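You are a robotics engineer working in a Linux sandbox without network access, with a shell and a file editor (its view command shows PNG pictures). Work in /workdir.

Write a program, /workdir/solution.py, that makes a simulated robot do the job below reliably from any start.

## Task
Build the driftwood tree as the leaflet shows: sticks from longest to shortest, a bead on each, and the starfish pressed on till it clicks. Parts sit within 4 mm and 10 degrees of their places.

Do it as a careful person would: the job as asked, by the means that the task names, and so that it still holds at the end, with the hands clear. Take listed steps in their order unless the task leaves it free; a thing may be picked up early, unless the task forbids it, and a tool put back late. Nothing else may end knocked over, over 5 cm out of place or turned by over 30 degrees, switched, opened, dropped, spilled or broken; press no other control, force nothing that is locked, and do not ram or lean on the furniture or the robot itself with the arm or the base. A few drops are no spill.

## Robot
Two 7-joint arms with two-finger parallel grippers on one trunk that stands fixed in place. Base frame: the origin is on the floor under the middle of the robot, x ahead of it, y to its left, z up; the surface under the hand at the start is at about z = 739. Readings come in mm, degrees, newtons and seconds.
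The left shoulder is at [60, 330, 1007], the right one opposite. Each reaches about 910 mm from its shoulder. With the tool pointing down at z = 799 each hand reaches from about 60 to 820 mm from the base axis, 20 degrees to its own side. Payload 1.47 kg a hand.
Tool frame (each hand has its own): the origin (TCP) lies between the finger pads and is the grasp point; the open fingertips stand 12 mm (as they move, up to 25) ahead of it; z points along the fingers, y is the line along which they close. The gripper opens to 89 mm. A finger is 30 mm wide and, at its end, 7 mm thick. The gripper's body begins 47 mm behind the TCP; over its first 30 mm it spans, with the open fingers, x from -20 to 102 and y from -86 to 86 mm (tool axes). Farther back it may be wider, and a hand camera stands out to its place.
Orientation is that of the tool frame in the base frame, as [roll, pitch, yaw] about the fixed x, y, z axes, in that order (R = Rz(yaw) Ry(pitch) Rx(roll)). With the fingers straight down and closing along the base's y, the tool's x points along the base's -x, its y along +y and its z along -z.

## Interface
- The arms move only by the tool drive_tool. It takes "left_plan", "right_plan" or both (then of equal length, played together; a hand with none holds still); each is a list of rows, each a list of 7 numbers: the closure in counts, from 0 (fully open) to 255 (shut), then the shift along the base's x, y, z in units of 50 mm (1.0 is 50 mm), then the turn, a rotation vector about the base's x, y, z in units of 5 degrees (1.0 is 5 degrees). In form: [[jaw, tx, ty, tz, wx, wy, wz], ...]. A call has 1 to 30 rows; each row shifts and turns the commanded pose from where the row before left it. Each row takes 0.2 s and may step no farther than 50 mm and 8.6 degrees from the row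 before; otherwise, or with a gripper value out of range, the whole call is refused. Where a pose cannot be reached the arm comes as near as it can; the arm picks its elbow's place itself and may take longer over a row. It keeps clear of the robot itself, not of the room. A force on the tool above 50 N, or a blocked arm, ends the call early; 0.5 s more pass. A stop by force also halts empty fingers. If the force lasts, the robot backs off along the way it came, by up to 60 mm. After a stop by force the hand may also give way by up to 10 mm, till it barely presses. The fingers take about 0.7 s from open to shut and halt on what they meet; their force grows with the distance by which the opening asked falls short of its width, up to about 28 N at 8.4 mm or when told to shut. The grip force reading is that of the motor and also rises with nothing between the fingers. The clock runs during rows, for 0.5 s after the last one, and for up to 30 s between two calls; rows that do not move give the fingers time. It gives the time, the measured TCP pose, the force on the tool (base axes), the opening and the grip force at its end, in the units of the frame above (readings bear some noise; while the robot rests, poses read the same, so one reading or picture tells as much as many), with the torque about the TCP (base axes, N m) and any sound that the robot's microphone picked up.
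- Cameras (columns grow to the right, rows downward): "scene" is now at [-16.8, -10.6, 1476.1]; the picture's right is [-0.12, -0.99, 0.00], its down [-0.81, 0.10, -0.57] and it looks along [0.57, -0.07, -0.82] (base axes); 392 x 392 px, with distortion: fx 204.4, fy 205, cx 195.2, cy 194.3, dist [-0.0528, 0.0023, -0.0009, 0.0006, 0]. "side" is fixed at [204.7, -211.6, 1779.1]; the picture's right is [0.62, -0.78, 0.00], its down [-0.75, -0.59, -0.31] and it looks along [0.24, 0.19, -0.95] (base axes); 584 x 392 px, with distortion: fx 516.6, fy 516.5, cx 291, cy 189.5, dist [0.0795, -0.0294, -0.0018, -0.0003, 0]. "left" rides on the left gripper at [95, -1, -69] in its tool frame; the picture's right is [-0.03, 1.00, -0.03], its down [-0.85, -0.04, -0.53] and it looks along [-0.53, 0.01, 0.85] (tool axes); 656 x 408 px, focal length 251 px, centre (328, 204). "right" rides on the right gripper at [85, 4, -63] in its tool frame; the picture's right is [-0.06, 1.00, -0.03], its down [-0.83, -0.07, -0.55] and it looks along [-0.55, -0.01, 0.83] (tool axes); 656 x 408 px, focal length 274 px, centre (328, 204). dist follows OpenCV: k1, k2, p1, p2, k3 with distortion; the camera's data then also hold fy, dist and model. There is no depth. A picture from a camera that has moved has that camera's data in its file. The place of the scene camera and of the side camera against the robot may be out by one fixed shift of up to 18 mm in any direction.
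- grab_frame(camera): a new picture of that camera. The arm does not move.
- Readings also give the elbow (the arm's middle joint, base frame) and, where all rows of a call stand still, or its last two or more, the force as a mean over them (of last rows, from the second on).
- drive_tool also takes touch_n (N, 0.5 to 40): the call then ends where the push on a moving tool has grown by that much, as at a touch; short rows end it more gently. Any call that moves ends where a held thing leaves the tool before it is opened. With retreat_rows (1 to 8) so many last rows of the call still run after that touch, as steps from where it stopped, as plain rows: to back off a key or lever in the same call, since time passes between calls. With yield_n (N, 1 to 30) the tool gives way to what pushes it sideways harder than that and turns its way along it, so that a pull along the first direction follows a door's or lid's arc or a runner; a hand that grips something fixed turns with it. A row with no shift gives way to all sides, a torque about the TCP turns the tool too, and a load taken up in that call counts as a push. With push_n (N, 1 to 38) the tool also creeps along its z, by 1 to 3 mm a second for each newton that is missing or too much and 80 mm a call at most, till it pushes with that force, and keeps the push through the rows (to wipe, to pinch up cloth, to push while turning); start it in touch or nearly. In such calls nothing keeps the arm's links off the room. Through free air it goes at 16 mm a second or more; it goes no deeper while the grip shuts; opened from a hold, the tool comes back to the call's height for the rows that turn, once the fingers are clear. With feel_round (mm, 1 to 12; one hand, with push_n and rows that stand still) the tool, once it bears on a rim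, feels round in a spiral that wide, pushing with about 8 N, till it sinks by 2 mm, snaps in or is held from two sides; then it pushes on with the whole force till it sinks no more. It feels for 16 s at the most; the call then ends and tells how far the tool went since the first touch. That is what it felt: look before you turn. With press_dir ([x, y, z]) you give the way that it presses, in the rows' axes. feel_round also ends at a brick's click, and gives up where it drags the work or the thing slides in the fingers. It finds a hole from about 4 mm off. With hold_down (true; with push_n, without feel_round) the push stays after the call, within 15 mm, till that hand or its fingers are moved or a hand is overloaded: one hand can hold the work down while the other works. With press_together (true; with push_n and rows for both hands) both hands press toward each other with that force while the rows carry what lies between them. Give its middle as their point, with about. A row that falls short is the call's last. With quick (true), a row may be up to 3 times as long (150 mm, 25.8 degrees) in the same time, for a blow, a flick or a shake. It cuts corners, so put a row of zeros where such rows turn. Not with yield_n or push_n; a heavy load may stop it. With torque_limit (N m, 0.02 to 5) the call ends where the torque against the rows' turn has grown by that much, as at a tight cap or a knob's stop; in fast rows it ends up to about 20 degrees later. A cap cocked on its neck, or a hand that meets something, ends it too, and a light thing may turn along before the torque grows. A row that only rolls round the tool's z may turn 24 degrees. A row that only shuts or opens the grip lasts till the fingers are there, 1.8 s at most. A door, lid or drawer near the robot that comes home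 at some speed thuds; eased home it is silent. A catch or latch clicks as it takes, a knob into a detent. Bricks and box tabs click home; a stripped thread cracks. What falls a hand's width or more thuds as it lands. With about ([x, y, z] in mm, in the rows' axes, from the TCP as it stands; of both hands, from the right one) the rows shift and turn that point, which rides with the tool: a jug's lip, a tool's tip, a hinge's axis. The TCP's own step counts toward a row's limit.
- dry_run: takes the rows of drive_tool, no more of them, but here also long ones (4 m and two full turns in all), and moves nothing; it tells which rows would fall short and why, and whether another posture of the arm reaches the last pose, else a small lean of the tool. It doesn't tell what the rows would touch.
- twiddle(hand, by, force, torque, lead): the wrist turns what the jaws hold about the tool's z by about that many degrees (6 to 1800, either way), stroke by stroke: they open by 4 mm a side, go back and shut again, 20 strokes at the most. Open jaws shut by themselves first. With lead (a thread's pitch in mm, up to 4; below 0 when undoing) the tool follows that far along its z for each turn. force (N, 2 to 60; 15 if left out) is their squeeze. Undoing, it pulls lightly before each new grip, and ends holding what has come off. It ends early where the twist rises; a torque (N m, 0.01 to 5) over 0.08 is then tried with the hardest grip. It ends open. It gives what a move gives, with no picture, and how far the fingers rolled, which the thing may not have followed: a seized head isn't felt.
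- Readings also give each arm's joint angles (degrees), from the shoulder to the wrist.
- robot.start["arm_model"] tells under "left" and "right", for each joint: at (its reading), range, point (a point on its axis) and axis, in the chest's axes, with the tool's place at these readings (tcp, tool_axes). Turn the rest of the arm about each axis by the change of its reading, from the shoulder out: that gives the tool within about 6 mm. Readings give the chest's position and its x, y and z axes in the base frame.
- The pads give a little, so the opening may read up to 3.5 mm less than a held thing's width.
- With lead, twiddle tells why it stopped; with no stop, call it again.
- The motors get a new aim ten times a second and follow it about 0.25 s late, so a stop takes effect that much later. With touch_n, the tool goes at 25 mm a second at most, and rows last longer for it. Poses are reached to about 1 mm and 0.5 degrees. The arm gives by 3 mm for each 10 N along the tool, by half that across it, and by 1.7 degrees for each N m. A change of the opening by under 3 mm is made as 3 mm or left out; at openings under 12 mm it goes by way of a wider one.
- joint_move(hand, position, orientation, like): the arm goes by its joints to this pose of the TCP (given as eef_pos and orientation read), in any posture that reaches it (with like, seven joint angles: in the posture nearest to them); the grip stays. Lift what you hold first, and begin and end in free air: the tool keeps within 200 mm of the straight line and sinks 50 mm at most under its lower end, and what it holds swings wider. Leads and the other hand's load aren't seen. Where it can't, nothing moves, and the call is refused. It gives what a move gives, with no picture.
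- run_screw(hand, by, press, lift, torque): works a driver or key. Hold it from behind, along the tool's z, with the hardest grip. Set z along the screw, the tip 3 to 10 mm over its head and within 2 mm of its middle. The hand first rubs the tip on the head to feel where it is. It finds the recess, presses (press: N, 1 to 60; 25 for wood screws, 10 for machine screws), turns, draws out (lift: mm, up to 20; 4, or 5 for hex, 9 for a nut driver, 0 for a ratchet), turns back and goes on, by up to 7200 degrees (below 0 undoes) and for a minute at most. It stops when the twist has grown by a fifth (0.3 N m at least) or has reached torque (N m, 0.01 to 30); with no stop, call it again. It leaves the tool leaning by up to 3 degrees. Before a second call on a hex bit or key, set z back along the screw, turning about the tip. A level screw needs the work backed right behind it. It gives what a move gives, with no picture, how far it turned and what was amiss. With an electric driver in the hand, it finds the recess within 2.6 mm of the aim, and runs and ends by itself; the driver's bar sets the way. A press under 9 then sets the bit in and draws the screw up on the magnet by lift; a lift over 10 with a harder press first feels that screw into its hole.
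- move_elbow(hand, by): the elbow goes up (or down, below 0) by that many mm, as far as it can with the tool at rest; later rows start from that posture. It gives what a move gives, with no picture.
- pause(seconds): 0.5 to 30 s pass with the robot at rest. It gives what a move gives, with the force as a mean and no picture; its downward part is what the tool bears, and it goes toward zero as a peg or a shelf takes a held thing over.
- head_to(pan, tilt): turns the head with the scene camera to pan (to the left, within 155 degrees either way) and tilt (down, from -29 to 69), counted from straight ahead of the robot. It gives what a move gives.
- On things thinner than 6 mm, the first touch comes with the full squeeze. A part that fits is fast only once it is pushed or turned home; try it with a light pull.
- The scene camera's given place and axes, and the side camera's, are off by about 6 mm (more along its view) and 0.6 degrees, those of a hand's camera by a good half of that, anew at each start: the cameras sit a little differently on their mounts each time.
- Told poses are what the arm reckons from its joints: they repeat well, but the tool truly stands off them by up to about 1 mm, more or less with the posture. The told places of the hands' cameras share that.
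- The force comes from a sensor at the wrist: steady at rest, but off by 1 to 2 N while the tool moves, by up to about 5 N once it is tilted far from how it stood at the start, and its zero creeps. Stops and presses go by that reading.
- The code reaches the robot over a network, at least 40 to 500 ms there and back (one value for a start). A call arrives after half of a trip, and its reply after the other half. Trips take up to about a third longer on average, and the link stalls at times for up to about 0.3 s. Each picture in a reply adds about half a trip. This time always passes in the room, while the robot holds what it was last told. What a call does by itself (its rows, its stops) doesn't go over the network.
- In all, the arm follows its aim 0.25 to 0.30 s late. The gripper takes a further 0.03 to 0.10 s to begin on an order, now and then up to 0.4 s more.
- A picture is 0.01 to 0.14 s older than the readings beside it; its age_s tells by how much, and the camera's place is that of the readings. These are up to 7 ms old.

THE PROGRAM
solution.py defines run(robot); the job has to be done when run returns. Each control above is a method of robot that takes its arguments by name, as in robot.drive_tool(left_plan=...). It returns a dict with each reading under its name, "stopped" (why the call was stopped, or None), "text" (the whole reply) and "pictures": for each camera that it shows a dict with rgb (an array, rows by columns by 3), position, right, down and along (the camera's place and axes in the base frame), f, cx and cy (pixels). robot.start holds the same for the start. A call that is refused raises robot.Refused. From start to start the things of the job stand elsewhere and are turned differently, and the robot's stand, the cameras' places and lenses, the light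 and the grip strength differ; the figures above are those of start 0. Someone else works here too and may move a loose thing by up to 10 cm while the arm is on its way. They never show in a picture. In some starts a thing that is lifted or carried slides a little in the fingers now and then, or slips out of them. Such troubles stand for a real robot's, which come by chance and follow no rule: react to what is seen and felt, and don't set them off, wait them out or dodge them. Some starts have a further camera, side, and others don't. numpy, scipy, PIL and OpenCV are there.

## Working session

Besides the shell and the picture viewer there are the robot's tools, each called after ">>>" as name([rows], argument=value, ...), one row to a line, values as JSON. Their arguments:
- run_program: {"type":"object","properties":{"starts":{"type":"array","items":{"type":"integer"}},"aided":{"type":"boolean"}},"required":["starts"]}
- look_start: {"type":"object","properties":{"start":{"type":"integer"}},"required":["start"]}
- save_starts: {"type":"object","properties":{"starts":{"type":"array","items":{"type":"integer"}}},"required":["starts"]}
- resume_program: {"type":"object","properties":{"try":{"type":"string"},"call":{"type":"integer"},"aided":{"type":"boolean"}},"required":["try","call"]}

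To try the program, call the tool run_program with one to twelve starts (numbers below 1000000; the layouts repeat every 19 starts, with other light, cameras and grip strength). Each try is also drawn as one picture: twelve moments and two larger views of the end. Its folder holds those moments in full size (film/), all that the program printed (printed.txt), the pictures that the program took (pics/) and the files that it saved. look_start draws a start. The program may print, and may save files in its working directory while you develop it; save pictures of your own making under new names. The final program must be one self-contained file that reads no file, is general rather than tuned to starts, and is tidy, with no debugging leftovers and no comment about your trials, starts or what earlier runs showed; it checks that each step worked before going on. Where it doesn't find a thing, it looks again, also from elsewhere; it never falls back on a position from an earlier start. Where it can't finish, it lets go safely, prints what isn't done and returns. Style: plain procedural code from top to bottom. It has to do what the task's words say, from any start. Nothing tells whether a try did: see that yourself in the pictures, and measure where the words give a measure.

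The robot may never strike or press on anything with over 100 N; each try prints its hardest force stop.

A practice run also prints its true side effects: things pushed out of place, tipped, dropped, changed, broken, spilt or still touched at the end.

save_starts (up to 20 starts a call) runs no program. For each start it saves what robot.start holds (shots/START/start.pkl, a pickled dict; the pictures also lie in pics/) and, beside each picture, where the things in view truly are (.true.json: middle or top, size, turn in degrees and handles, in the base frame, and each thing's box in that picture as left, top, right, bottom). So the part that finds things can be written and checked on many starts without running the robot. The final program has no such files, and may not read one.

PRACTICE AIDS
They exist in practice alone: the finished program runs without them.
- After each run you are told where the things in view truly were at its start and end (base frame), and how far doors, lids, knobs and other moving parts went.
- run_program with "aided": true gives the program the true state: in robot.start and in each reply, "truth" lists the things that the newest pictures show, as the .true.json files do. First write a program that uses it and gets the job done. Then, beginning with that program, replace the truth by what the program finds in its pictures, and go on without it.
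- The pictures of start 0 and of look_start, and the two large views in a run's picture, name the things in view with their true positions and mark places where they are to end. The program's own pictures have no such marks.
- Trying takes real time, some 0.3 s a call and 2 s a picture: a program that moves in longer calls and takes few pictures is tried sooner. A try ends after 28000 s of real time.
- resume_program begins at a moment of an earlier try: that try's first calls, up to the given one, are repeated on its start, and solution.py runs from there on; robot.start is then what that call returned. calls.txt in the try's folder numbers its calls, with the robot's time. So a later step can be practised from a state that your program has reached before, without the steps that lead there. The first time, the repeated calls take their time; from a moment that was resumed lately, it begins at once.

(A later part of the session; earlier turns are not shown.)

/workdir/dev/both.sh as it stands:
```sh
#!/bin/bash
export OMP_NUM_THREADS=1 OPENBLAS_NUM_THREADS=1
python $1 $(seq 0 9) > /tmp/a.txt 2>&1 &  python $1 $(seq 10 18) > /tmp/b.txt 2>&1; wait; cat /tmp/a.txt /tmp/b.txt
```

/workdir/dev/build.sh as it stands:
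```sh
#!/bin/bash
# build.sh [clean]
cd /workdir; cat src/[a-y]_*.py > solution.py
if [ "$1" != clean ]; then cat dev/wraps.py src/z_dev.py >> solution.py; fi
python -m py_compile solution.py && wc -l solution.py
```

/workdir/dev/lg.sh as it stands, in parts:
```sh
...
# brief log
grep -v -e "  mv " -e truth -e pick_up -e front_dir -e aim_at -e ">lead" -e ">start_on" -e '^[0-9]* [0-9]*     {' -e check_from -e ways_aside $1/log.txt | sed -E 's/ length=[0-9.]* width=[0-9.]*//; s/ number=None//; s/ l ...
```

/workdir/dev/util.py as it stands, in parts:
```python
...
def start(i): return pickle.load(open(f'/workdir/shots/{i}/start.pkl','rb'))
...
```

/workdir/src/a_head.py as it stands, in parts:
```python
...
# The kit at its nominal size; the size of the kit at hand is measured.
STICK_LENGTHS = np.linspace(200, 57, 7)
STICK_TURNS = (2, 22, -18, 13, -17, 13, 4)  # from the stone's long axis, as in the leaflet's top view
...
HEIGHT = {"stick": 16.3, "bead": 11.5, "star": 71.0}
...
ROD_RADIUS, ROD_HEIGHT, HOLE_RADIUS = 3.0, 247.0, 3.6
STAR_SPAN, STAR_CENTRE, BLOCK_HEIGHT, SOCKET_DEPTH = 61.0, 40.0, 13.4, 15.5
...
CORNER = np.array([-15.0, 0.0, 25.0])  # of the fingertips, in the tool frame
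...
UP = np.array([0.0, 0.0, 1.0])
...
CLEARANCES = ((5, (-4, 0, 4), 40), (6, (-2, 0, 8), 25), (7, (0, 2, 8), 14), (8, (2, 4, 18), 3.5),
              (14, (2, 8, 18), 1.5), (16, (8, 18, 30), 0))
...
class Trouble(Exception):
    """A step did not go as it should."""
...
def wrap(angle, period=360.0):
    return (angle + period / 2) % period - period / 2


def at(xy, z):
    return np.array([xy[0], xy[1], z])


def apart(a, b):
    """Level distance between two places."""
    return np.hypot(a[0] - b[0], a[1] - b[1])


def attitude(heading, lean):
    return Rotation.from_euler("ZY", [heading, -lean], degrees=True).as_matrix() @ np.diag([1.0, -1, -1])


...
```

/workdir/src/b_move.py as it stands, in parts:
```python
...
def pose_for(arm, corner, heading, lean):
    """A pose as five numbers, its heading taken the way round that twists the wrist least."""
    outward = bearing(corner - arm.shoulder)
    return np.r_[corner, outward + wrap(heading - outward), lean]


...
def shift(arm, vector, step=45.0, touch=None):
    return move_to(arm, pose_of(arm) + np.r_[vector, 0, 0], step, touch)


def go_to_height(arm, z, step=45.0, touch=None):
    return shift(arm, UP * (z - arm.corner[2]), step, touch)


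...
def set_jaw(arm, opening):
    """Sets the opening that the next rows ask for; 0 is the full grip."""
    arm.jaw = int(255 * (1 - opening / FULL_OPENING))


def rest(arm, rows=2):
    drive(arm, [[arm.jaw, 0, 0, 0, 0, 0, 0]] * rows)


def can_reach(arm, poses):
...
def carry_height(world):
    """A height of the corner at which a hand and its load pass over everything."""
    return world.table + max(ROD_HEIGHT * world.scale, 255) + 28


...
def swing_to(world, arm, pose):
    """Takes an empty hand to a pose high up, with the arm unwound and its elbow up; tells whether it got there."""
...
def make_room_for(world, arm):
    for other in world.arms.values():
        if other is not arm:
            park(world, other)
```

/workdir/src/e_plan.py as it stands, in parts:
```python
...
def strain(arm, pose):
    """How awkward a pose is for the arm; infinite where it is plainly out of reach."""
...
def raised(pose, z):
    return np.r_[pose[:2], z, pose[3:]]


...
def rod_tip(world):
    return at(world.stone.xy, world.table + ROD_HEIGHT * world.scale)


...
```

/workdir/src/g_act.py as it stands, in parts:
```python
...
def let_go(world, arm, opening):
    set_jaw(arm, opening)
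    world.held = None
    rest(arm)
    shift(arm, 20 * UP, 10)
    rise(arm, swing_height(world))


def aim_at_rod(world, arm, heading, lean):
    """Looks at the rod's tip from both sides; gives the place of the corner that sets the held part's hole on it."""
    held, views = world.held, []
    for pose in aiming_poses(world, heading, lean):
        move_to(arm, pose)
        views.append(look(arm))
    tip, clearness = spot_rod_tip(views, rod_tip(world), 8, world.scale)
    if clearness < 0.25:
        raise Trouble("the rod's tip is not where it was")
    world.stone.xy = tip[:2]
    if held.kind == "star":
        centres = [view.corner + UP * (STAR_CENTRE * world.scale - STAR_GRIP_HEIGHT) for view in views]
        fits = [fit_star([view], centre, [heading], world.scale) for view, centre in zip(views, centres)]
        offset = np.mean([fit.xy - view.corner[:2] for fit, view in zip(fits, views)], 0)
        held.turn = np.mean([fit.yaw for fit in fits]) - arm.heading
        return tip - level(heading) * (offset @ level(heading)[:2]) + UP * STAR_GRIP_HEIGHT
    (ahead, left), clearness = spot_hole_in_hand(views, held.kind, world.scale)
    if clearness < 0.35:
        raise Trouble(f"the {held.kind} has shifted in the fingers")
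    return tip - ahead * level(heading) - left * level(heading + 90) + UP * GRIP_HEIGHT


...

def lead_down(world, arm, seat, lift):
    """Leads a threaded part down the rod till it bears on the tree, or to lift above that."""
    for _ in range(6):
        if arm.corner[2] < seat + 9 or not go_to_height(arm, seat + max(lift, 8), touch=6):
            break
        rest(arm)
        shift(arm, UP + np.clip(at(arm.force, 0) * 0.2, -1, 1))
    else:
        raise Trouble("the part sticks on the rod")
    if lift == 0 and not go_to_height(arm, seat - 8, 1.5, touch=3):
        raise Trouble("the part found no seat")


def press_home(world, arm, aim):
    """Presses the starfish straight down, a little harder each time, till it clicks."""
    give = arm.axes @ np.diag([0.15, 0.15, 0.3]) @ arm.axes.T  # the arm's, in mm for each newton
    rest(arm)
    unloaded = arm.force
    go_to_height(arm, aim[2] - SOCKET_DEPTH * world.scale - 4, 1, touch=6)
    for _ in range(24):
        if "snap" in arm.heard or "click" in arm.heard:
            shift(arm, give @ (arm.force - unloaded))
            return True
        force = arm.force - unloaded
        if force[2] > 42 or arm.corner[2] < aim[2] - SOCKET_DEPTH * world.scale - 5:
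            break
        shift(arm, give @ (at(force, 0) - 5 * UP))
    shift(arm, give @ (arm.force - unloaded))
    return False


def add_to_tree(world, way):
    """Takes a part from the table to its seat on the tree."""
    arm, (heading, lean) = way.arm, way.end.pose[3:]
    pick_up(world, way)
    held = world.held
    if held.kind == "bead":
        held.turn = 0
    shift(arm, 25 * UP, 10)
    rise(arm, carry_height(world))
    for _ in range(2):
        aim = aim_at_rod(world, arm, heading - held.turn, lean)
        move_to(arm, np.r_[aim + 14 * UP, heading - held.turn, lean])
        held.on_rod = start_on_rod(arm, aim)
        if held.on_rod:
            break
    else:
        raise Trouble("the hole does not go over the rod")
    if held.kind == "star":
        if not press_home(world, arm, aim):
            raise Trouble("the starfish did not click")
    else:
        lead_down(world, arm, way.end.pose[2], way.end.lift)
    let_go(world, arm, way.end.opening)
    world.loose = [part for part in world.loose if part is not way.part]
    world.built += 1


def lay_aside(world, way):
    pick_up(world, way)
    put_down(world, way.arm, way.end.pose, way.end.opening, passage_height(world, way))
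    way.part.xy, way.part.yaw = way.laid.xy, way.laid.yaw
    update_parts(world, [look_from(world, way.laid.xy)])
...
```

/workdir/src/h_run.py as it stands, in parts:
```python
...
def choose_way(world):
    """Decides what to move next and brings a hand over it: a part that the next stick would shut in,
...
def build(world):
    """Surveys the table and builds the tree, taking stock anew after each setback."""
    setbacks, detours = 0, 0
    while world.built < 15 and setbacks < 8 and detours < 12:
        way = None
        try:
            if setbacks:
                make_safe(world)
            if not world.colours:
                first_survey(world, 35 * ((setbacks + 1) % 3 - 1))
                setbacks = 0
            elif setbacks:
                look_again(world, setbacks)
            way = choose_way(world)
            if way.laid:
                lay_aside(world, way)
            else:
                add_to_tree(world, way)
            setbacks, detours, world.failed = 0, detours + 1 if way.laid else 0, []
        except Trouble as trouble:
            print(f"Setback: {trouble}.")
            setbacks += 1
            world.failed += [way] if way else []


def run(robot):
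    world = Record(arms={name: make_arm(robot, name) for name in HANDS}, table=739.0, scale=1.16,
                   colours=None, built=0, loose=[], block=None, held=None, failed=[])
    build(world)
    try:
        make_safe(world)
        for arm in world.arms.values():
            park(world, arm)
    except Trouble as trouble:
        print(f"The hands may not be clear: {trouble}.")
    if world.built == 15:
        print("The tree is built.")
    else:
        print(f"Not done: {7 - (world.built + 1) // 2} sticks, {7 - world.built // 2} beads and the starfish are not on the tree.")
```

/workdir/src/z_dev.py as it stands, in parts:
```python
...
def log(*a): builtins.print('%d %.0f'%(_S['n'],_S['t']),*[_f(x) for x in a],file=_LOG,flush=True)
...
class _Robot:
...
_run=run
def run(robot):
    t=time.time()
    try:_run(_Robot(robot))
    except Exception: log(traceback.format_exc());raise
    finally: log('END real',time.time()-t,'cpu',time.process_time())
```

```bash
cd /workdir
for s in 11 14; do grep -A22 -m1 "start_on_rod" -B9 runs/015_start$s/log.txt | sed -E 's/ \[[-0-9]+, [-0-9]+, [-0-9]+, [-0-9, ]+\] el [0-9]+//' | cut -c1-200; done;  grep -e fit_star -e rod -e truth runs/015_start0/log.txt | tail -22| cut -c1-200
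```

```text
67 98    truth ((stone tre (620.0 84.0 879.0) -69.0 0) (starfish  (577.0 93.0 1063.0) -68.0 0))
67 98   spot_rod_tip -> ([619.8, 83.3, 1015.6] 0.7) 
67 98   fit_star -> {kind=star colour=orange xy=[648.1, 121.3] yaw=-68.75 match=0.71} 
67 98   fit_star -> {kind=star colour=orange xy=[577.2, 92.3] yaw=-68.26 match=0.71} 
67 98   aim_at_rod -> [619.8, 83.5, 1021.6] 
68 99     mv l [620.0, 83.5, 1036.0] -68 F (-1.9 0.4 0.7) w 15.5 (30 6 -18 106 53 51 -84) el 1292  
69 100     mv l [619.0, 84.3, 1029.3] -68 F (-2.2 1.0 1.0) w 15.5 (30 6 -18 107 53 50 -85) el 1292  
70 101     mv l [618.8, 84.3, 1029.3] -68 F (-2.4 1.0 1.0) w 15.5 (30 6 -18 107 53 50 -85) el 1292  
71 104     mv l [620.0, 83.4, 1013.7] -68 F (-2.4 0.9 1.6) w 15.5 (30 7 -17 108 55 49 -87) el 1291  
71 104   start_on_rod -> True 
72 105     mv l [620.0, 83.4, 1013.7] -68 F (-2.4 0.9 1.3) w 15.5 (30 7 -17 108 55 49 -87) el 1291  
73 107     mv l [619.1, 84.8, 1012.5] -68 F (-2.2 1.1 1.1) w 15.5 (30 7 -17 108 55 48 -88) el 1291 stopped in row 8 (left hand): the force on the tool changed by as much 
74 108     mv l [619.3, 83.4, 1012.4] -69 F (-2.4 1.2 2.5) w 15.5 (30 7 -17 108 55 48 -88) el 1291  
75 109     mv l [620.0, 83.3, 1012.4] -68 F (-2.8 1.1 3.3) w 15.5 (30 7 -17 108 56 48 -88) el 1291  
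76 110     mv l [620.0, 83.4, 1011.3] -69 F (-2.6 1.3 3.7) w 15.5 (30 7 -17 109 56 48 -88) el 1291  
77 111     mv l [620.6, 82.6, 1010.6] -69 F (-2.5 1.4 3.6) w 15.5 (30 7 -17 108 56 48 -88) el 1290  
78 112     mv l [620.2, 82.7, 1010.5] -68 F (-3.0 1.5 4.6) w 15.5 (30 7 -17 109 56 48 -88) el 1291  
79 112     mv l [620.4, 83.0, 1009.9] -68 F (-2.6 2.1 5.1) w 15.5 (30 7 -17 108 56 48 -88) el 1290  
80 113     mv l [621.0, 82.7, 1009.9] -68 F (-2.7 1.9 6.6) w 15.5 (30 8 -17 108 56 48 -88) el 1290  
81 114     mv l [621.5, 82.7, 1009.9] -68 F (-2.9 2.2 7.7) w 15.5 (30 8 -17 108 56 48 -88) el 1290  
82 115     mv l [621.5, 82.7, 1009.9] -68 F (-2.8 2.2 7.4) w 15.5 (30 8 -17 108 56 48 -88) el 1290  
83 116     mv l [622.0, 82.5, 1009.7] -68 F (-2.9 2.2 9.3) w 15.5 (29 8 -17 108 56 48 -89) el 1290  
84 117     mv l [621.9, 82.6, 1009.6] -68 F (-3.1 2.2 9.7) w 15.5 (29 8 -17 108 56 48 -89) el 1289  
85 118     mv l [621.7, 82.7, 1009.6] -68 F (-3.3 2.4 11.1) w 15.5 (29 8 -17 109 57 48 -89) el 1290  
86 118     mv l [621.7, 82.7, 1009.5] -68 F (-3.5 2.4 12.0) w 15.5 (29 8 -17 109 57 47 -89) el 1290  
87 119     mv l [621.9, 82.9, 1009.3] -69 F (-3.4 2.5 13.0) w 15.5 (29 8 -17 109 57 47 -89) el 1290  
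88 120     mv l [621.9, 82.9, 1009.3] -69 F (-3.9 2.3 14.3) w 15.5 (29 8 -17 109 57 47 -89) el 1290  
89 121     mv l [622.3, 83.0, 1008.9] -69 F (-3.9 2.3 15.0) w 15.5 (29 8 -17 109 57 47 -90) el 1290  
90 122     mv l [622.4, 82.9, 1008.8] -69 F (-3.9 2.2 15.4) w 15.5 (29 8 -17 109 57 47 -90) el 1290  
91 123     mv l [622.4, 82.8, 1008.7] -69 F (-4.2 2.5 17.7) w 15.5 (29 8 -17 109 57 47 -90) el 1290  
92 124     mv l [622.2, 82.9, 1008.7] -69 F (-4.2 2.6 17.6) w 15.5 (29 7 -17 109 58 47 -90) el 1290  
93 125     mv l [622.2, 82.9, 1008.7] -69 F (-4.5 3.1 18.8) w 15.5 (29 7 -17 109 58 47 -90) el 1290  
39 61    truth ((stone tre (404.0 60.0 866.0) 111.0 0) (starfish  (449.0 51.0 1045.0) 105.0 1))
39 61   spot_rod_tip -> ([404.6, 59.4, 988.4] 0.67) 
39 61   fit_star -> {kind=star colour=orange xy=[378.0, 24.2] yaw=105.29 match=0.84} 
39 61   fit_star -> {kind=star colour=orange xy=[449.8, 51.0] yaw=105.46 match=0.83} 
39 61   aim_at_rod -> [405.2, 57.8, 994.4] 
40 62     mv r [404.9, 57.1, 1008.8] 116 F (0.2 -0.2 -0.2) w 14.8 (-70 -10 98 109 48 74 -103) el 1294  
41 64     mv r [404.7, 58.5, 1002.5] 116 F (0.0 -0.3 -0.2) w 14.8 (-70 -10 99 109 49 73 -103) el 1293  
42 64     mv r [404.4, 58.6, 1002.4] 116 F (0.0 -0.3 -0.2) w 14.8 (-70 -10 99 109 49 73 -103) el 1293  
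43 67     mv r [405.2, 58.1, 986.1] 116 F (0.6 -1.8 0.2) w 14.8 (-72 -12 101 111 51 73 -105) el 1291  
43 67   start_on_rod -> True 
44 68     mv r [405.3, 57.8, 985.4] 116 F (0.4 -0.9 0.2) w 14.8 (-72 -12 101 111 51 73 -106) el 1291  
45 71     mv r [405.3, 57.9, 983.3] 116 F (-0.1 0.0 0.9) w 14.8 (-73 -12 101 111 51 73 -106) el 1289 stopped in row 9 (right hand): the force on the tool changed by as muc 
46 72     mv r [405.3, 58.0, 983.2] 116 F (1.1 -1.5 2.5) w 14.8 (-72 -12 101 111 51 72 -106) el 1291  
47 72     mv r [405.2, 57.9, 983.0] 116 F (0.7 -2.2 4.4) w 14.8 (-72 -12 101 111 51 72 -106) el 1291  
48 73     mv r [405.3, 58.0, 983.0] 116 F (-0.4 -3.1 8.4) w 14.8 (-72 -12 101 111 51 72 -106) el 1291  
49 74     mv r [405.4, 58.0, 982.9] 116 F (-1.1 -3.6 10.7) w 14.8 (-73 -12 101 111 51 72 -106) el 1290  
50 75     mv r [405.3, 58.0, 982.9] 116 F (0.0 -3.0 11.8) w 14.8 (-72 -12 101 111 51 72 -106) el 1290  
51 76     mv r [405.3, 58.0, 982.9] 116 F (-0.5 -3.5 13.8) w 14.8 (-72 -12 101 111 51 72 -106) el 1290  
52 77     mv r [405.3, 58.0, 982.8] 116 F (-1.3 -3.9 15.7) w 14.8 (-72 -12 101 111 51 72 -106) el 1290  
53 77     mv r [405.4, 58.0, 982.6] 116 F (-2.0 -4.4 17.8) w 14.8 (-73 -12 101 111 51 72 -106) el 1290  
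54 78     mv r [405.5, 58.0, 982.5] 116 F (-1.4 -4.3 19.3) w 14.8 (-72 -12 101 111 51 72 -106) el 1291  
55 79     mv r [405.2, 57.4, 981.7] 116 F (-0.9 -4.2 19.8) w 14.8 (-72 -12 101 111 51 72 -106) el 1291  {'heard': 'snap'}
56 80     mv r [404.8, 57.4, 981.8] 116 F (2.8 -0.6 11.2) w 14.8 (-72 -12 100 111 51 72 -106) el 1291  
56 80   press_home -> True 
57 82     mv r [404.7, 57.5, 981.8] 116 F (-0.1 -0.2 0.0) w 31.0 (-72 -12 100 111 51 72 -106) el 1291  
58 83     mv r [402.8, 56.7, 996.6] 116 F (0.1 -0.1 -0.1) w 31.0 (-70 -10 99 110 49 73 -104) el 1293  
59 84     mv r [402.1, 56.8, 1068.5] 116 F (0.2 -0.5 -0.1) w 31.0 (-62 -8 89 101 45 80 -96) el 1297  
59 84 >make_safe 
60 86     mv r [399.6, -470.5, 1068.8] 0 F (0.1 -0.6 0.0) w 31.0 (-27 -41 -1 139 14 57 -34) el 1262  
60 86 PRINT The tree is built.
60 86 END real 76.18 cpu 8.88
11 16    truth ((stone tre (559.0 -106.0 862.0) -113.0 0))
14 22    truth ((stone tre (559.0 -106.0 862.0) -113.0 0))
16 25    truth ((stone tre (559.0 -106.0 862.0) -113.0 0))
18 28    truth ((stone tre (559.0 -106.0 862.0) -113.0 0))
20 31    truth ((stone tre (559.0 -106.0 862.0) -113.0 0))
22 39    truth ((stone tre (559.0 -106.0 862.0) -113.0 0))
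22 39   fit_star -> {kind=star colour=orange xy=[451.2, -312.9] yaw=9.22 match=0.8} 
22 39   fit_star -> {kind=star colour=orange xy=[562.8, 248.2] yaw=148.26 match=0.16} 
22 39   fit_star -> {kind=star colour=orange xy=[680.5, 339.3] yaw=4.15 match=0.4} 
22 39   fit_star -> {kind=star colour=orange xy=[678.6, 339.6] yaw=178.83 match=0.21} 
22 39   fit_star -> {kind=star colour=orange xy=[710.3, -219.0] yaw=82.07 match=0.26} 
22 39   fit_star -> {kind=star colour=orange xy=[752.8, 58.5] yaw=-3.48 match=0.24} 
24 45    truth ((stone tre (559.0 -106.0 862.0) -113.0 0))
28 51    truth ((stone tre (559.0 -106.0 862.0) -113.0 0) (starfish  (452.0 -313.0 788.0) 10.0 0))
28 51   fit_star -> {kind=star colour=orange xy=[451.1, -313.9] yaw=9.35 match=0.9} 
36 68    truth ((stone tre (559.0 -106.0 862.0) -113.0 0) (starfish  (514.0 -116.0 1042.0) 52.0 0))
38 70    truth ((stone tre (559.0 -106.0 862.0) -113.0 0) (starfish  (583.0 -146.0 1042.0) 52.0 0))
38 70   spot_rod_tip -> ([559.2, -106.7, 984.6] 0.73) 
38 70   fit_star -> {kind=star colour=orange xy=[513.5, -117.2] yaw=50.66 match=0.84} 
38 70   fit_star -> {kind=star colour=orange xy=[582.9, -147.3] yaw=51.22 match=0.83} 
38 70   aim_at_rod -> [560.2, -104.3, 990.6] 
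47 87   start_on_rod -> True 
```

```bash
cd /workdir && cat > dev/lr.sh <<'EOF'
#!/bin/bash
# lr.sh DIR from to
awk -v a=$2 -v b=$3 '$1>=a && $1<=b' runs/$1/log.txt | sed -E 's/ \([-0-9]+ [-0-9]+ [-0-9]+ [-0-9]+ [-0-9 ]+\) el [0-9]+//; s/stopped in row ([0-9]+) \([a-z]+ hand\): the force on the tool changed.*much?/TOUCH\1/; s/stopped in row ([0-9]+) \([a-z]+ hand\): the force on the tool changed by as mu?/TOUCH\1/; s/  +/ /g; s/,//g' | cut -c1-${4:-200}
EOF
chmod +x dev/lr.sh; dev/lr.sh 015_start11 94 106; dev/lr.sh 015_start0 47 66; sed -n '85,90p' runs/015_start11/calls.txt | cut -c1-250
```

```text
94 126 mv l [622.4 83.6 1007.8] -69 F (-3.8 2.9 17.9) w 15.5 
95 127 mv l [622.9 83.3 1007.7] -69 F (-4.2 2.9 19.4) w 15.5 
96 127 mv l [622.7 83.4 1007.6] -69 F (-3.8 3.3 20.2) w 15.5 
97 128 mv l [622.3 83.7 1007.6] -69 F (-4.5 3.0 21.4) w 15.5 
98 129 mv l [620.5 84.8 1007.0] -69 F (-3.8 2.4 15.3) w 15.5 
98 129 press_home -> False 
98 129 PRINT Setback: the starfish did not click.
98 129 >make_safe 
99 132 mv l [619.2 85.6 1007.6] -69 F (-2.2 -0.8 1.2) w 28.8 
100 133 mv l [618.9 83.7 1013.2] -68 F (-0.2 -0.5 0.1) w 28.5 {'heard': 'thud'}
101 134 mv l [618.1 83.7 1085.3] -68 F (-0.3 -0.5 0.1) w 28.5 {'heard': 'thud'}
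101 134 >look_again 1
102 136 mv l [523.9 -93.3 1085.2] -30 F (-0.1 -0.5 0.3) w 28.5 
103 138 mv l [523.9 -93.2 1085.1] -30 F (0.0 -0.3 0.4) w 88.7 
104 138 truth ((stone tre (620.0 84.0 879.0) -69.0 0) (driftwood (529.0 -76.0 753.0) 4.0 0))
104 138 PRINT Setback: the next part is not in sight.
104 138 >make_safe 
104 138 >look_again 2
105 142 mv l [435.5 265.6 1085.2] -120 F (-0.2 -0.3 0.2) w 88.7 
106 142 truth ((stone tre (620.0 84.0 879.0) -69.0 0))
47 87 mv r [559.6 -104.9 981.9] 83 F (-0.4 1.0 1.0) w 15.2 
47 87 start_on_rod -> True 
48 89 mv r [559.7 -105.0 982.0] 83 F (-0.4 0.9 0.3) w 15.2 
49 91 mv r [559.6 -104.8 979.2] 83 F (-0.8 0.7 1.1) w 15.2 TOUCH8 
50 92 mv r [559.6 -105.2 979.2] 83 F (-0.1 1.5 2.3) w 15.2 
51 94 mv r [559.4 -104.8 979.1] 83 F (-1.0 1.2 4.0) w 15.2 
52 95 mv r [559.7 -104.8 979.1] 83 F (-2.1 0.6 7.0) w 15.2 
53 96 mv r [559.6 -104.7 979.1] 84 F (-2.3 0.4 8.4) w 15.2 
54 97 mv r [559.9 -104.5 979.1] 83 F (-3.1 -0.8 9.9) w 15.2 
55 98 mv r [559.4 -104.5 979.0] 84 F (-2.5 0.2 10.5) w 15.2 
56 100 mv r [559.3 -104.5 979.0] 84 F (-1.4 0.6 11.8) w 15.2 
57 100 mv r [559.4 -104.4 978.9] 84 F (-2.8 -0.9 13.3) w 15.2 
58 102 mv r [559.4 -104.4 978.9] 84 F (-3.5 -0.8 14.7) w 15.2 
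59 103 mv r [559.4 -104.3 978.9] 84 F (-2.6 -0.7 17.4) w 15.2 
60 104 mv r [559.5 -104.2 978.8] 84 F (-1.9 0.5 18.2) w 15.2 
61 105 mv r [559.5 -104.2 978.7] 84 F (-3.7 -0.9 19.9) w 15.2 
62 106 mv r [559.6 -104.3 978.6] 84 F (-2.1 -0.5 20.6) w 15.2 
63 107 mv r [559.2 -104.2 977.9] 84 F (-2.3 -0.9 21.3) w 15.2 {'heard': 'snap'}
64 108 mv r [558.9 -104.7 978.0] 84 F (2.2 2.9 13.2) w 15.2 
64 108 press_home -> True 
65 111 mv r [558.6 -104.9 978.0] 83 F (0.3 -0.5 0.2) w 31.2 
66 112 mv r [555.8 -105.2 987.8] 83 F (0.3 -0.2 0.1) w 31.2 
85 117.6 s drive_tool
86 118.4 s drive_tool
87 119.3 s drive_tool
88 120.2 s drive_tool
89 121.1 s drive_tool
90 122.0 s drive_tool
```

```bash
cd /workdir && python - <<'EOF'
p='src/g_act.py';s=open(p).read()
a=s.index('def press_home');b=s.index('def add_to_tree')
s=s[:a]+'''def press_home(arm):
    """Presses straight down, a little harder each time, and eases off again; tells whether it clicked."""
    rest(arm)
    unloaded, place = arm.force, arm.corner
    if not go_to_height(arm, place[2] - 22, 1.5, touch=6):
        raise Trouble("the starfish found no seat")
    seat, clicked = arm.corner[2], False
    for _ in range(24):
        clicked = "snap" in arm.heard or "click" in arm.heard
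        if clicked or (arm.force - unloaded)[2] > 40 or arm.corner[2] < seat - 6:
            break
        shift(arm, at(0.7 * (place - arm.corner), -2.5))
    for _ in range(16):
        push = (arm.force - unloaded)[2]
        if push < 1.5:
            break
        shift(arm, at(0.7 * (place - arm.corner), np.clip(0.35 * push, 1.2, 5)))
        clicked = clicked or "snap" in arm.heard
    return clicked


def press_from_above(world):
    """Presses on the top of a starfish that sits on the rod, with the shut fingers."""
    top = rod_tip(world) + UP * (HEIGHT["star"] - SOCKET_DEPTH) * world.scale
    poses = [(arm, pose_for(arm, top + 40 * UP + CORNER[0] * attitude(heading, lean)[:, 0], heading, lean))
             for arm in world.arms.values() for heading in range(0, 360, 45) for lean in (0, 15)]
    for arm, pose in sorted(poses, key=lambda option: strain(*option) + option[1][4] / 3)[:10]:
        make_room_for(world, arm)
        if swing_to(world, arm, raised(pose, pose[2] + 40)) and can_reach(arm, [raised(pose, top[2] - 30)]):
            set_jaw(arm, 0.3)
            go_to_height(arm, pose[2] - 25)
            clicked = press_home(arm)
            go_to_height(arm, pose[2] + 40)
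            if clicked:
                return
            break
    raise Trouble("the starfish did not click")


'''+s[b:]
s=s.replace('''    if held.kind == "star":
        if not press_home(world, arm, aim):
            raise Trouble("the starfish did not click")
    else:
        lead_down(world, arm, way.end.pose[2], way.end.lift)
    let_go(world, arm, way.end.opening)
    world.loose = [part for part in world.loose if part is not way.part]
    world.built += 1
''','''    world.loose = [part for part in world.loose if part is not way.part]
    world.built += 1
    if held.kind == "star":
        world.clicked = press_home(arm)
    else:
        lead_down(arm, way.end.pose[2], way.end.lift)
    let_go(world, arm, way.end.opening)
''')
s=s.replace("def lead_down(world, arm,","def lead_down(arm,")
s=s.replace('''            clicked = press_home(arm)
            go_to_height(arm, pose[2] + 40)
            if clicked:
                return
            break
    raise Trouble("the starfish did not click")''','''            world.clicked = press_home(arm)
            go_to_height(arm, pose[2] + 40)
            break
    if not world.clicked:
        raise Trouble("the starfish did not click")''')
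open(p,'w').write(s)
p='src/b_move.py';s=open(p).read()
s=s.replace("return world.table + max(ROD_HEIGHT * world.scale, 255) + 28","""tree = ROD_HEIGHT + (HEIGHT["star"] - SOCKET_DEPTH if world.built == PART_COUNT else 0)
    return world.table + max(tree * world.scale, 255) + 28""")
open(p,'w').write(s)
p='src/a_head.py';s=open(p).read()
s=s.replace("STICK_LENGTHS =","PART_COUNT = 15  # seven sticks, each with its bead, and the starfish\nSTICK_LENGTHS =")
open(p,'w').write(s)
p='src/h_run.py';s=open(p).read()
s=s.replace("while world.built < 15 and setbacks","while not world.clicked and setbacks")
s=s.replace('''            way = choose_way(world)
''','''            if world.built == PART_COUNT:
                press_from_above(world)
                break
            way = choose_way(world)
''')
s=s.replace("held=None, failed=[])","held=None, failed=[], clicked=False)").replace("if world.built == 15:\n        print","if world.clicked:\n        print")
open(p,'w').write(s)
p='src/z_dev.py';s=open(p).read()
s=s.replace('''    try:_run(_Robot(robot))
''','''    try:
        _run(_Robot(robot))
        if robot.start.get('truth'):
            T=robot.grab_frame(camera='scene')['truth'];b=[x for x in T if 'base' in x['name']][0];w=_S['w']
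            T=sorted([x for x in T if apart(x['centre'],b['centre'])<8 and x is not b],key=lambda x:x['centre'][2]);o=[]
            for k,x in enumerate(T):
                o.append(x['name'][0]+('%d/%+d'%(x['size'][0]/w.scale,wrap(x['yaw']-b['yaw']-(STICK_TURNS[k//2] if 'stick' in x['name'] else 0),180)) if 'bead' not in x['name'] else '')+(' T%d'%x['tilt'] if x['tilt']>2 else '')+(' off%.0f'%apart(x['centre'],b['centre']) if apart(x['centre'],b['centre'])>2.5 else ''))
            log('JUDGE',len(T),*o,'top',T and T[-1]['centre'][2]-b['foot_top_z'][1])
''')
open(p,'w').write(s)
EOF
dev/build.sh
```

```text
1336 solution.py
```

>>> run_program(starts=[5,18,11,12], aided=true)

```text
start 5: the program ran to its end; ended at 967 s after 605 calls; force stops 0; side effects: none; picture: runs/016_start5/film.png
truly, at the start (base frame, mm): stone tree base middle [545.0, 29.0, 887.0], turned -78.0 degrees; driftwood stick middle [501.0, 245.0, 757.0], turned -70.0 degrees; sea glass bead middle [382.0, -182.0, 754.0], turned -87.0 degrees; driftwood stick middle [347.0, 219.0, 757.0], turned -96.0 degrees; sea glass bead middle [328.0, -220.0, 754.0], turned 121.0 degrees; driftwood stick middle [434.0, 205.0, 757.0], turned 85.0 degrees; sea glass bead middle [378.0, 100.0, 754.0], turned -154.0 degrees; driftwood stick middle [660.0, -69.0, 757.0], turned -89.0 degrees; sea glass bead middle [496.0, -92.0, 754.0], turned 178.0 degrees; driftwood stick middle [640.0, 347.0, 757.0], turned 8.0 degrees; sea glass bead middle [330.0, -62.0, 754.0], turned 76.0 degrees; driftwood stick middle [437.0, -18.0, 757.0], turned -75.0 degrees; sea glass bead middle [473.0, -181.0, 754.0], turned -47.0 degrees; driftwood stick middle [628.0, 76.0, 757.0], turned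 110.0 degrees; sea glass bead middle [389.0, -109.0, 754.0], turned 142.0 degrees; starfish topper middle [556.0, -182.0, 803.0], turned -164.0 degrees
truly, at the end (base frame, mm): stone tree base middle [545.0, 29.0, 887.0], turned -78.0 degrees; driftwood stick middle [545.0, 29.0, 800.0], turned -77.0 degrees; sea glass bead middle [545.0, 29.0, 815.0], turned -65.0 degrees; driftwood stick middle [544.0, 29.0, 831.0], turned 124.0 degrees; sea glass bead middle [545.0, 29.0, 846.0], turned 165.0 degrees; driftwood stick middle [544.0, 29.0, 862.0], turned -98.0 degrees; sea glass bead middle [545.0, 29.0, 970.0], turned 177.0 degrees; driftwood stick middle [544.0, 29.0, 893.0], turned -65.0 degrees; sea glass bead middle [545.0, 29.0, 908.0], turned -151.0 degrees; driftwood stick middle [545.0, 29.0, 923.0], turned -101.0 degrees; sea glass bead middle [545.0, 28.0, 939.0], turned 119.0 degrees; driftwood stick middle [545.0, 28.0, 955.0], turned -62.0 degrees; sea glass bead middle [545.0, 29.0, 877.0], turned -32.0 degrees; driftwood stick middle [545.0, 29.0, 986.0], turned 102.0 degrees; sea glass bead middle [545.0, 28.0, 1001.0], turned 172.0 degrees; starfish topper middle [545.0, 29.0, 1050.0], turned -80.0 degrees
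Setback: the part found no seat.
Setback: the part found no seat.
Setback: the table is not felt where it was seen.
Setback: the part found no seat.
Setback: the part found no seat.
Setback: the part found no seat.
Setback: the part found no seat.
The tree is built.

start 18: the program ran to its end; ended at 334 s after 217 calls; force stops 0; side effects: none; picture: runs/016_start18/film.png
truly, at the start (base frame, mm): stone tree base middle [523.0, 59.0, 870.0], turned -69.0 degrees; driftwood stick middle [414.0, 206.0, 746.0], turned 91.0 degrees; sea glass bead middle [326.0, 307.0, 744.0], turned 73.0 degrees; driftwood stick middle [517.0, 258.0, 746.0], turned 98.0 degrees; sea glass bead middle [404.0, -15.0, 744.0], turned -43.0 degrees; driftwood stick middle [457.0, -133.0, 746.0], turned 4.0 degrees; sea glass bead middle [384.0, 63.0, 744.0], turned 71.0 degrees; driftwood stick middle [629.0, 265.0, 746.0], turned -87.0 degrees; sea glass bead middle [609.0, 70.0, 744.0], turned 136.0 degrees; driftwood stick middle [579.0, 237.0, 746.0], turned 82.0 degrees; sea glass bead middle [344.0, -141.0, 744.0], turned 26.0 degrees; driftwood stick middle [456.0, 333.0, 746.0], turned -75.0 degrees; sea glass bead middle [479.0, 211.0, 744.0], turned -90.0 degrees; driftwood stick middle [713.0, -218.0, 746.0], turned -11.0 degrees; sea glass bead middle [334.0, 7.0, 744.0], turned 54.0 degrees; starfish topper middle [553.0, -181.0, 790.0], turned 34.0 degrees
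truly, at the end (base frame, mm): stone tree base middle [522.0, 59.0, 870.0], turned -69.0 degrees; driftwood stick middle [414.0, 206.0, 746.0], turned 91.0 degrees; sea glass bead middle [326.0, 307.0, 744.0], turned 73.0 degrees; driftwood stick middle [517.0, 258.0, 746.0], turned 98.0 degrees; sea glass bead middle [404.0, -15.0, 744.0], turned -43.0 degrees; driftwood stick middle [457.0, -133.0, 746.0], turned 4.0 degrees; sea glass bead middle [384.0, 63.0, 744.0], turned 71.0 degrees; driftwood stick middle [629.0, 265.0, 746.0], turned -87.0 degrees; sea glass bead middle [609.0, 70.0, 744.0], turned 136.0 degrees; driftwood stick middle [579.0, 237.0, 746.0], turned 82.0 degrees; sea glass bead middle [344.0, -141.0, 744.0], turned 26.0 degrees; driftwood stick middle [456.0, 333.0, 746.0], turned -75.0 degrees; sea glass bead middle [479.0, 211.0, 744.0], turned -90.0 degrees; driftwood stick middle [713.0, -218.0, 746.0], turned -11.0 degrees; sea glass bead middle [334.0, 7.0, 744.0], turned 54.0 degrees; starfish topper middle [553.0, -181.0, 790.0], turned 34.0 degrees
Setback: something is in the way to the bead.
Setback: the table is not felt where it was seen.
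Setback: the table is not felt where it was seen.
Setback: the table is not felt where it was seen.
Setback: the table is not felt where it was seen.
Setback: something is in the way to the bead.
Setback: the table is not felt where it was seen.
Setback: the table is not felt where it was seen.
Not done: 7 sticks, 7 beads and the starfish are not on the tree.

start 11: the program ran to its end; ended at 453 s after 565 calls; force stops 0; side effects: none; picture: runs/016_start11/film.png
truly, at the start (base frame, mm): stone tree base middle [620.0, 84.0, 879.0], turned -69.0 degrees; driftwood stick middle [721.0, 305.0, 753.0], turned 85.0 degrees; sea glass bead middle [449.0, -133.0, 750.0], turned 108.0 degrees; driftwood stick middle [442.0, 217.0, 753.0], turned -90.0 degrees; sea glass bead middle [392.0, -106.0, 750.0], turned -147.0 degrees; driftwood stick middle [612.0, 302.0, 753.0], turned 99.0 degrees; sea glass bead middle [459.0, -204.0, 750.0], turned 7.0 degrees; driftwood stick middle [655.0, -164.0, 753.0], turned 107.0 degrees; sea glass bead middle [705.0, 11.0, 750.0], turned 59.0 degrees; driftwood stick middle [520.0, 235.0, 753.0], turned -90.0 degrees; sea glass bead middle [503.0, 111.0, 750.0], turned -86.0 degrees; driftwood stick middle [464.0, 20.0, 753.0], turned -88.0 degrees; sea glass bead middle [498.0, -190.0, 750.0], turned 58.0 degrees; driftwood stick middle [529.0, -76.0, 753.0], turned 4.0 degrees; sea glass bead middle [400.0, -5.0, 750.0], turned 102.0 degrees; starfish topper middle [594.0, -189.0, 798.0], turned 64.0 degrees
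truly, at the end (base frame, mm): stone tree base middle [620.0, 84.0, 879.0], turned -69.0 degrees; driftwood stick middle [721.0, 305.0, 753.0], turned 85.0 degrees; sea glass bead middle [449.0, -133.0, 750.0], turned 108.0 degrees; driftwood stick middle [442.0, 217.0, 753.0], turned -90.0 degrees; sea glass bead middle [392.0, -106.0, 750.0], turned -147.0 degrees; driftwood stick middle [599.0, 302.0, 753.0], turned 149.0 degrees; sea glass bead middle [459.0, -204.0, 750.0], turned 7.0 degrees; driftwood stick middle [655.0, -164.0, 753.0], turned 107.0 degrees; sea glass bead middle [601.0, -40.0, 750.0], turned 44.0 degrees; driftwood stick middle [520.0, 235.0, 753.0], turned -90.0 degrees; sea glass bead middle [503.0, 111.0, 750.0], turned -86.0 degrees; driftwood stick middle [464.0, 20.0, 753.0], turned -88.0 degrees; sea glass bead middle [498.0, -190.0, 750.0], turned 58.0 degrees; driftwood stick middle [529.0, -76.0, 753.0], turned 4.0 degrees; sea glass bead middle [400.0, -5.0, 750.0], turned 102.0 degrees; starfish topper middle [594.0, -189.0, 798.0], turned 64.0 degrees
Setback: the fingers are empty.
Not done: 7 sticks, 7 beads and the starfish are not on the tree.

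start 12: the program ran to its end; ended at 908 s after 725 calls; force stops 0; side effects: none; picture: runs/016_start12/film.png
truly, at the start (base frame, mm): stone tree base middle [524.0, -56.0, 862.0], turned -115.0 degrees; driftwood stick middle [559.0, 148.0, 741.0], turned -104.0 degrees; sea glass bead middle [606.0, -149.0, 739.0], turned 140.0 degrees; driftwood stick middle [419.0, 186.0, 741.0], turned 36.0 degrees; sea glass bead middle [391.0, 55.0, 739.0], turned 141.0 degrees; driftwood stick middle [666.0, 90.0, 741.0], turned 64.0 degrees; sea glass bead middle [489.0, 111.0, 739.0], turned -141.0 degrees; driftwood stick middle [613.0, -225.0, 741.0], turned -147.0 degrees; sea glass bead middle [333.0, -158.0, 739.0], turned 49.0 degrees; driftwood stick middle [402.0, -287.0, 741.0], turned -168.0 degrees; sea glass bead middle [355.0, -46.0, 739.0], turned -71.0 degrees; driftwood stick middle [796.0, 214.0, 741.0], turned 24.0 degrees; sea glass bead middle [649.0, -81.0, 739.0], turned 13.0 degrees; driftwood stick middle [383.0, 7.0, 741.0], turned -168.0 degrees; sea glass bead middle [416.0, -101.0, 739.0], turned 101.0 degrees; starfish topper middle [463.0, -188.0, 784.0], turned 38.0 degrees
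truly, at the end (base frame, mm): stone tree base middle [524.0, -56.0, 862.0], turned -115.0 degrees; driftwood stick middle [524.0, -56.0, 781.0], turned 66.0 degrees; sea glass bead middle [606.0, -149.0, 739.0], turned 140.0 degrees; driftwood stick middle [524.0, -56.0, 810.0], turned 89.0 degrees; sea glass bead middle [391.0, 55.0, 739.0], turned 141.0 degrees; driftwood stick middle [666.0, 90.0, 741.0], turned 64.0 degrees; sea glass bead middle [481.0, 120.0, 739.0], turned -128.0 degrees; driftwood stick middle [613.0, -225.0, 741.0], turned -147.0 degrees; sea glass bead middle [333.0, -158.0, 739.0], turned 49.0 degrees; driftwood stick middle [402.0, -287.0, 741.0], turned -168.0 degrees; sea glass bead middle [525.0, -56.0, 825.0], turned -10.0 degrees; driftwood stick middle [559.0, 98.0, 741.0], turned -44.0 degrees; sea glass bead middle [462.0, 40.0, 739.0], turned -15.0 degrees; driftwood stick middle [383.0, 7.0, 741.0], turned -168.0 degrees; sea glass bead middle [525.0, -55.0, 796.0], turned 100.0 degrees; starfish topper middle [463.0, -188.0, 784.0], turned 38.0 degrees
Setback: the fingers are empty.
Not done: 5 sticks, 5 beads and the starfish are not on the tree.
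```

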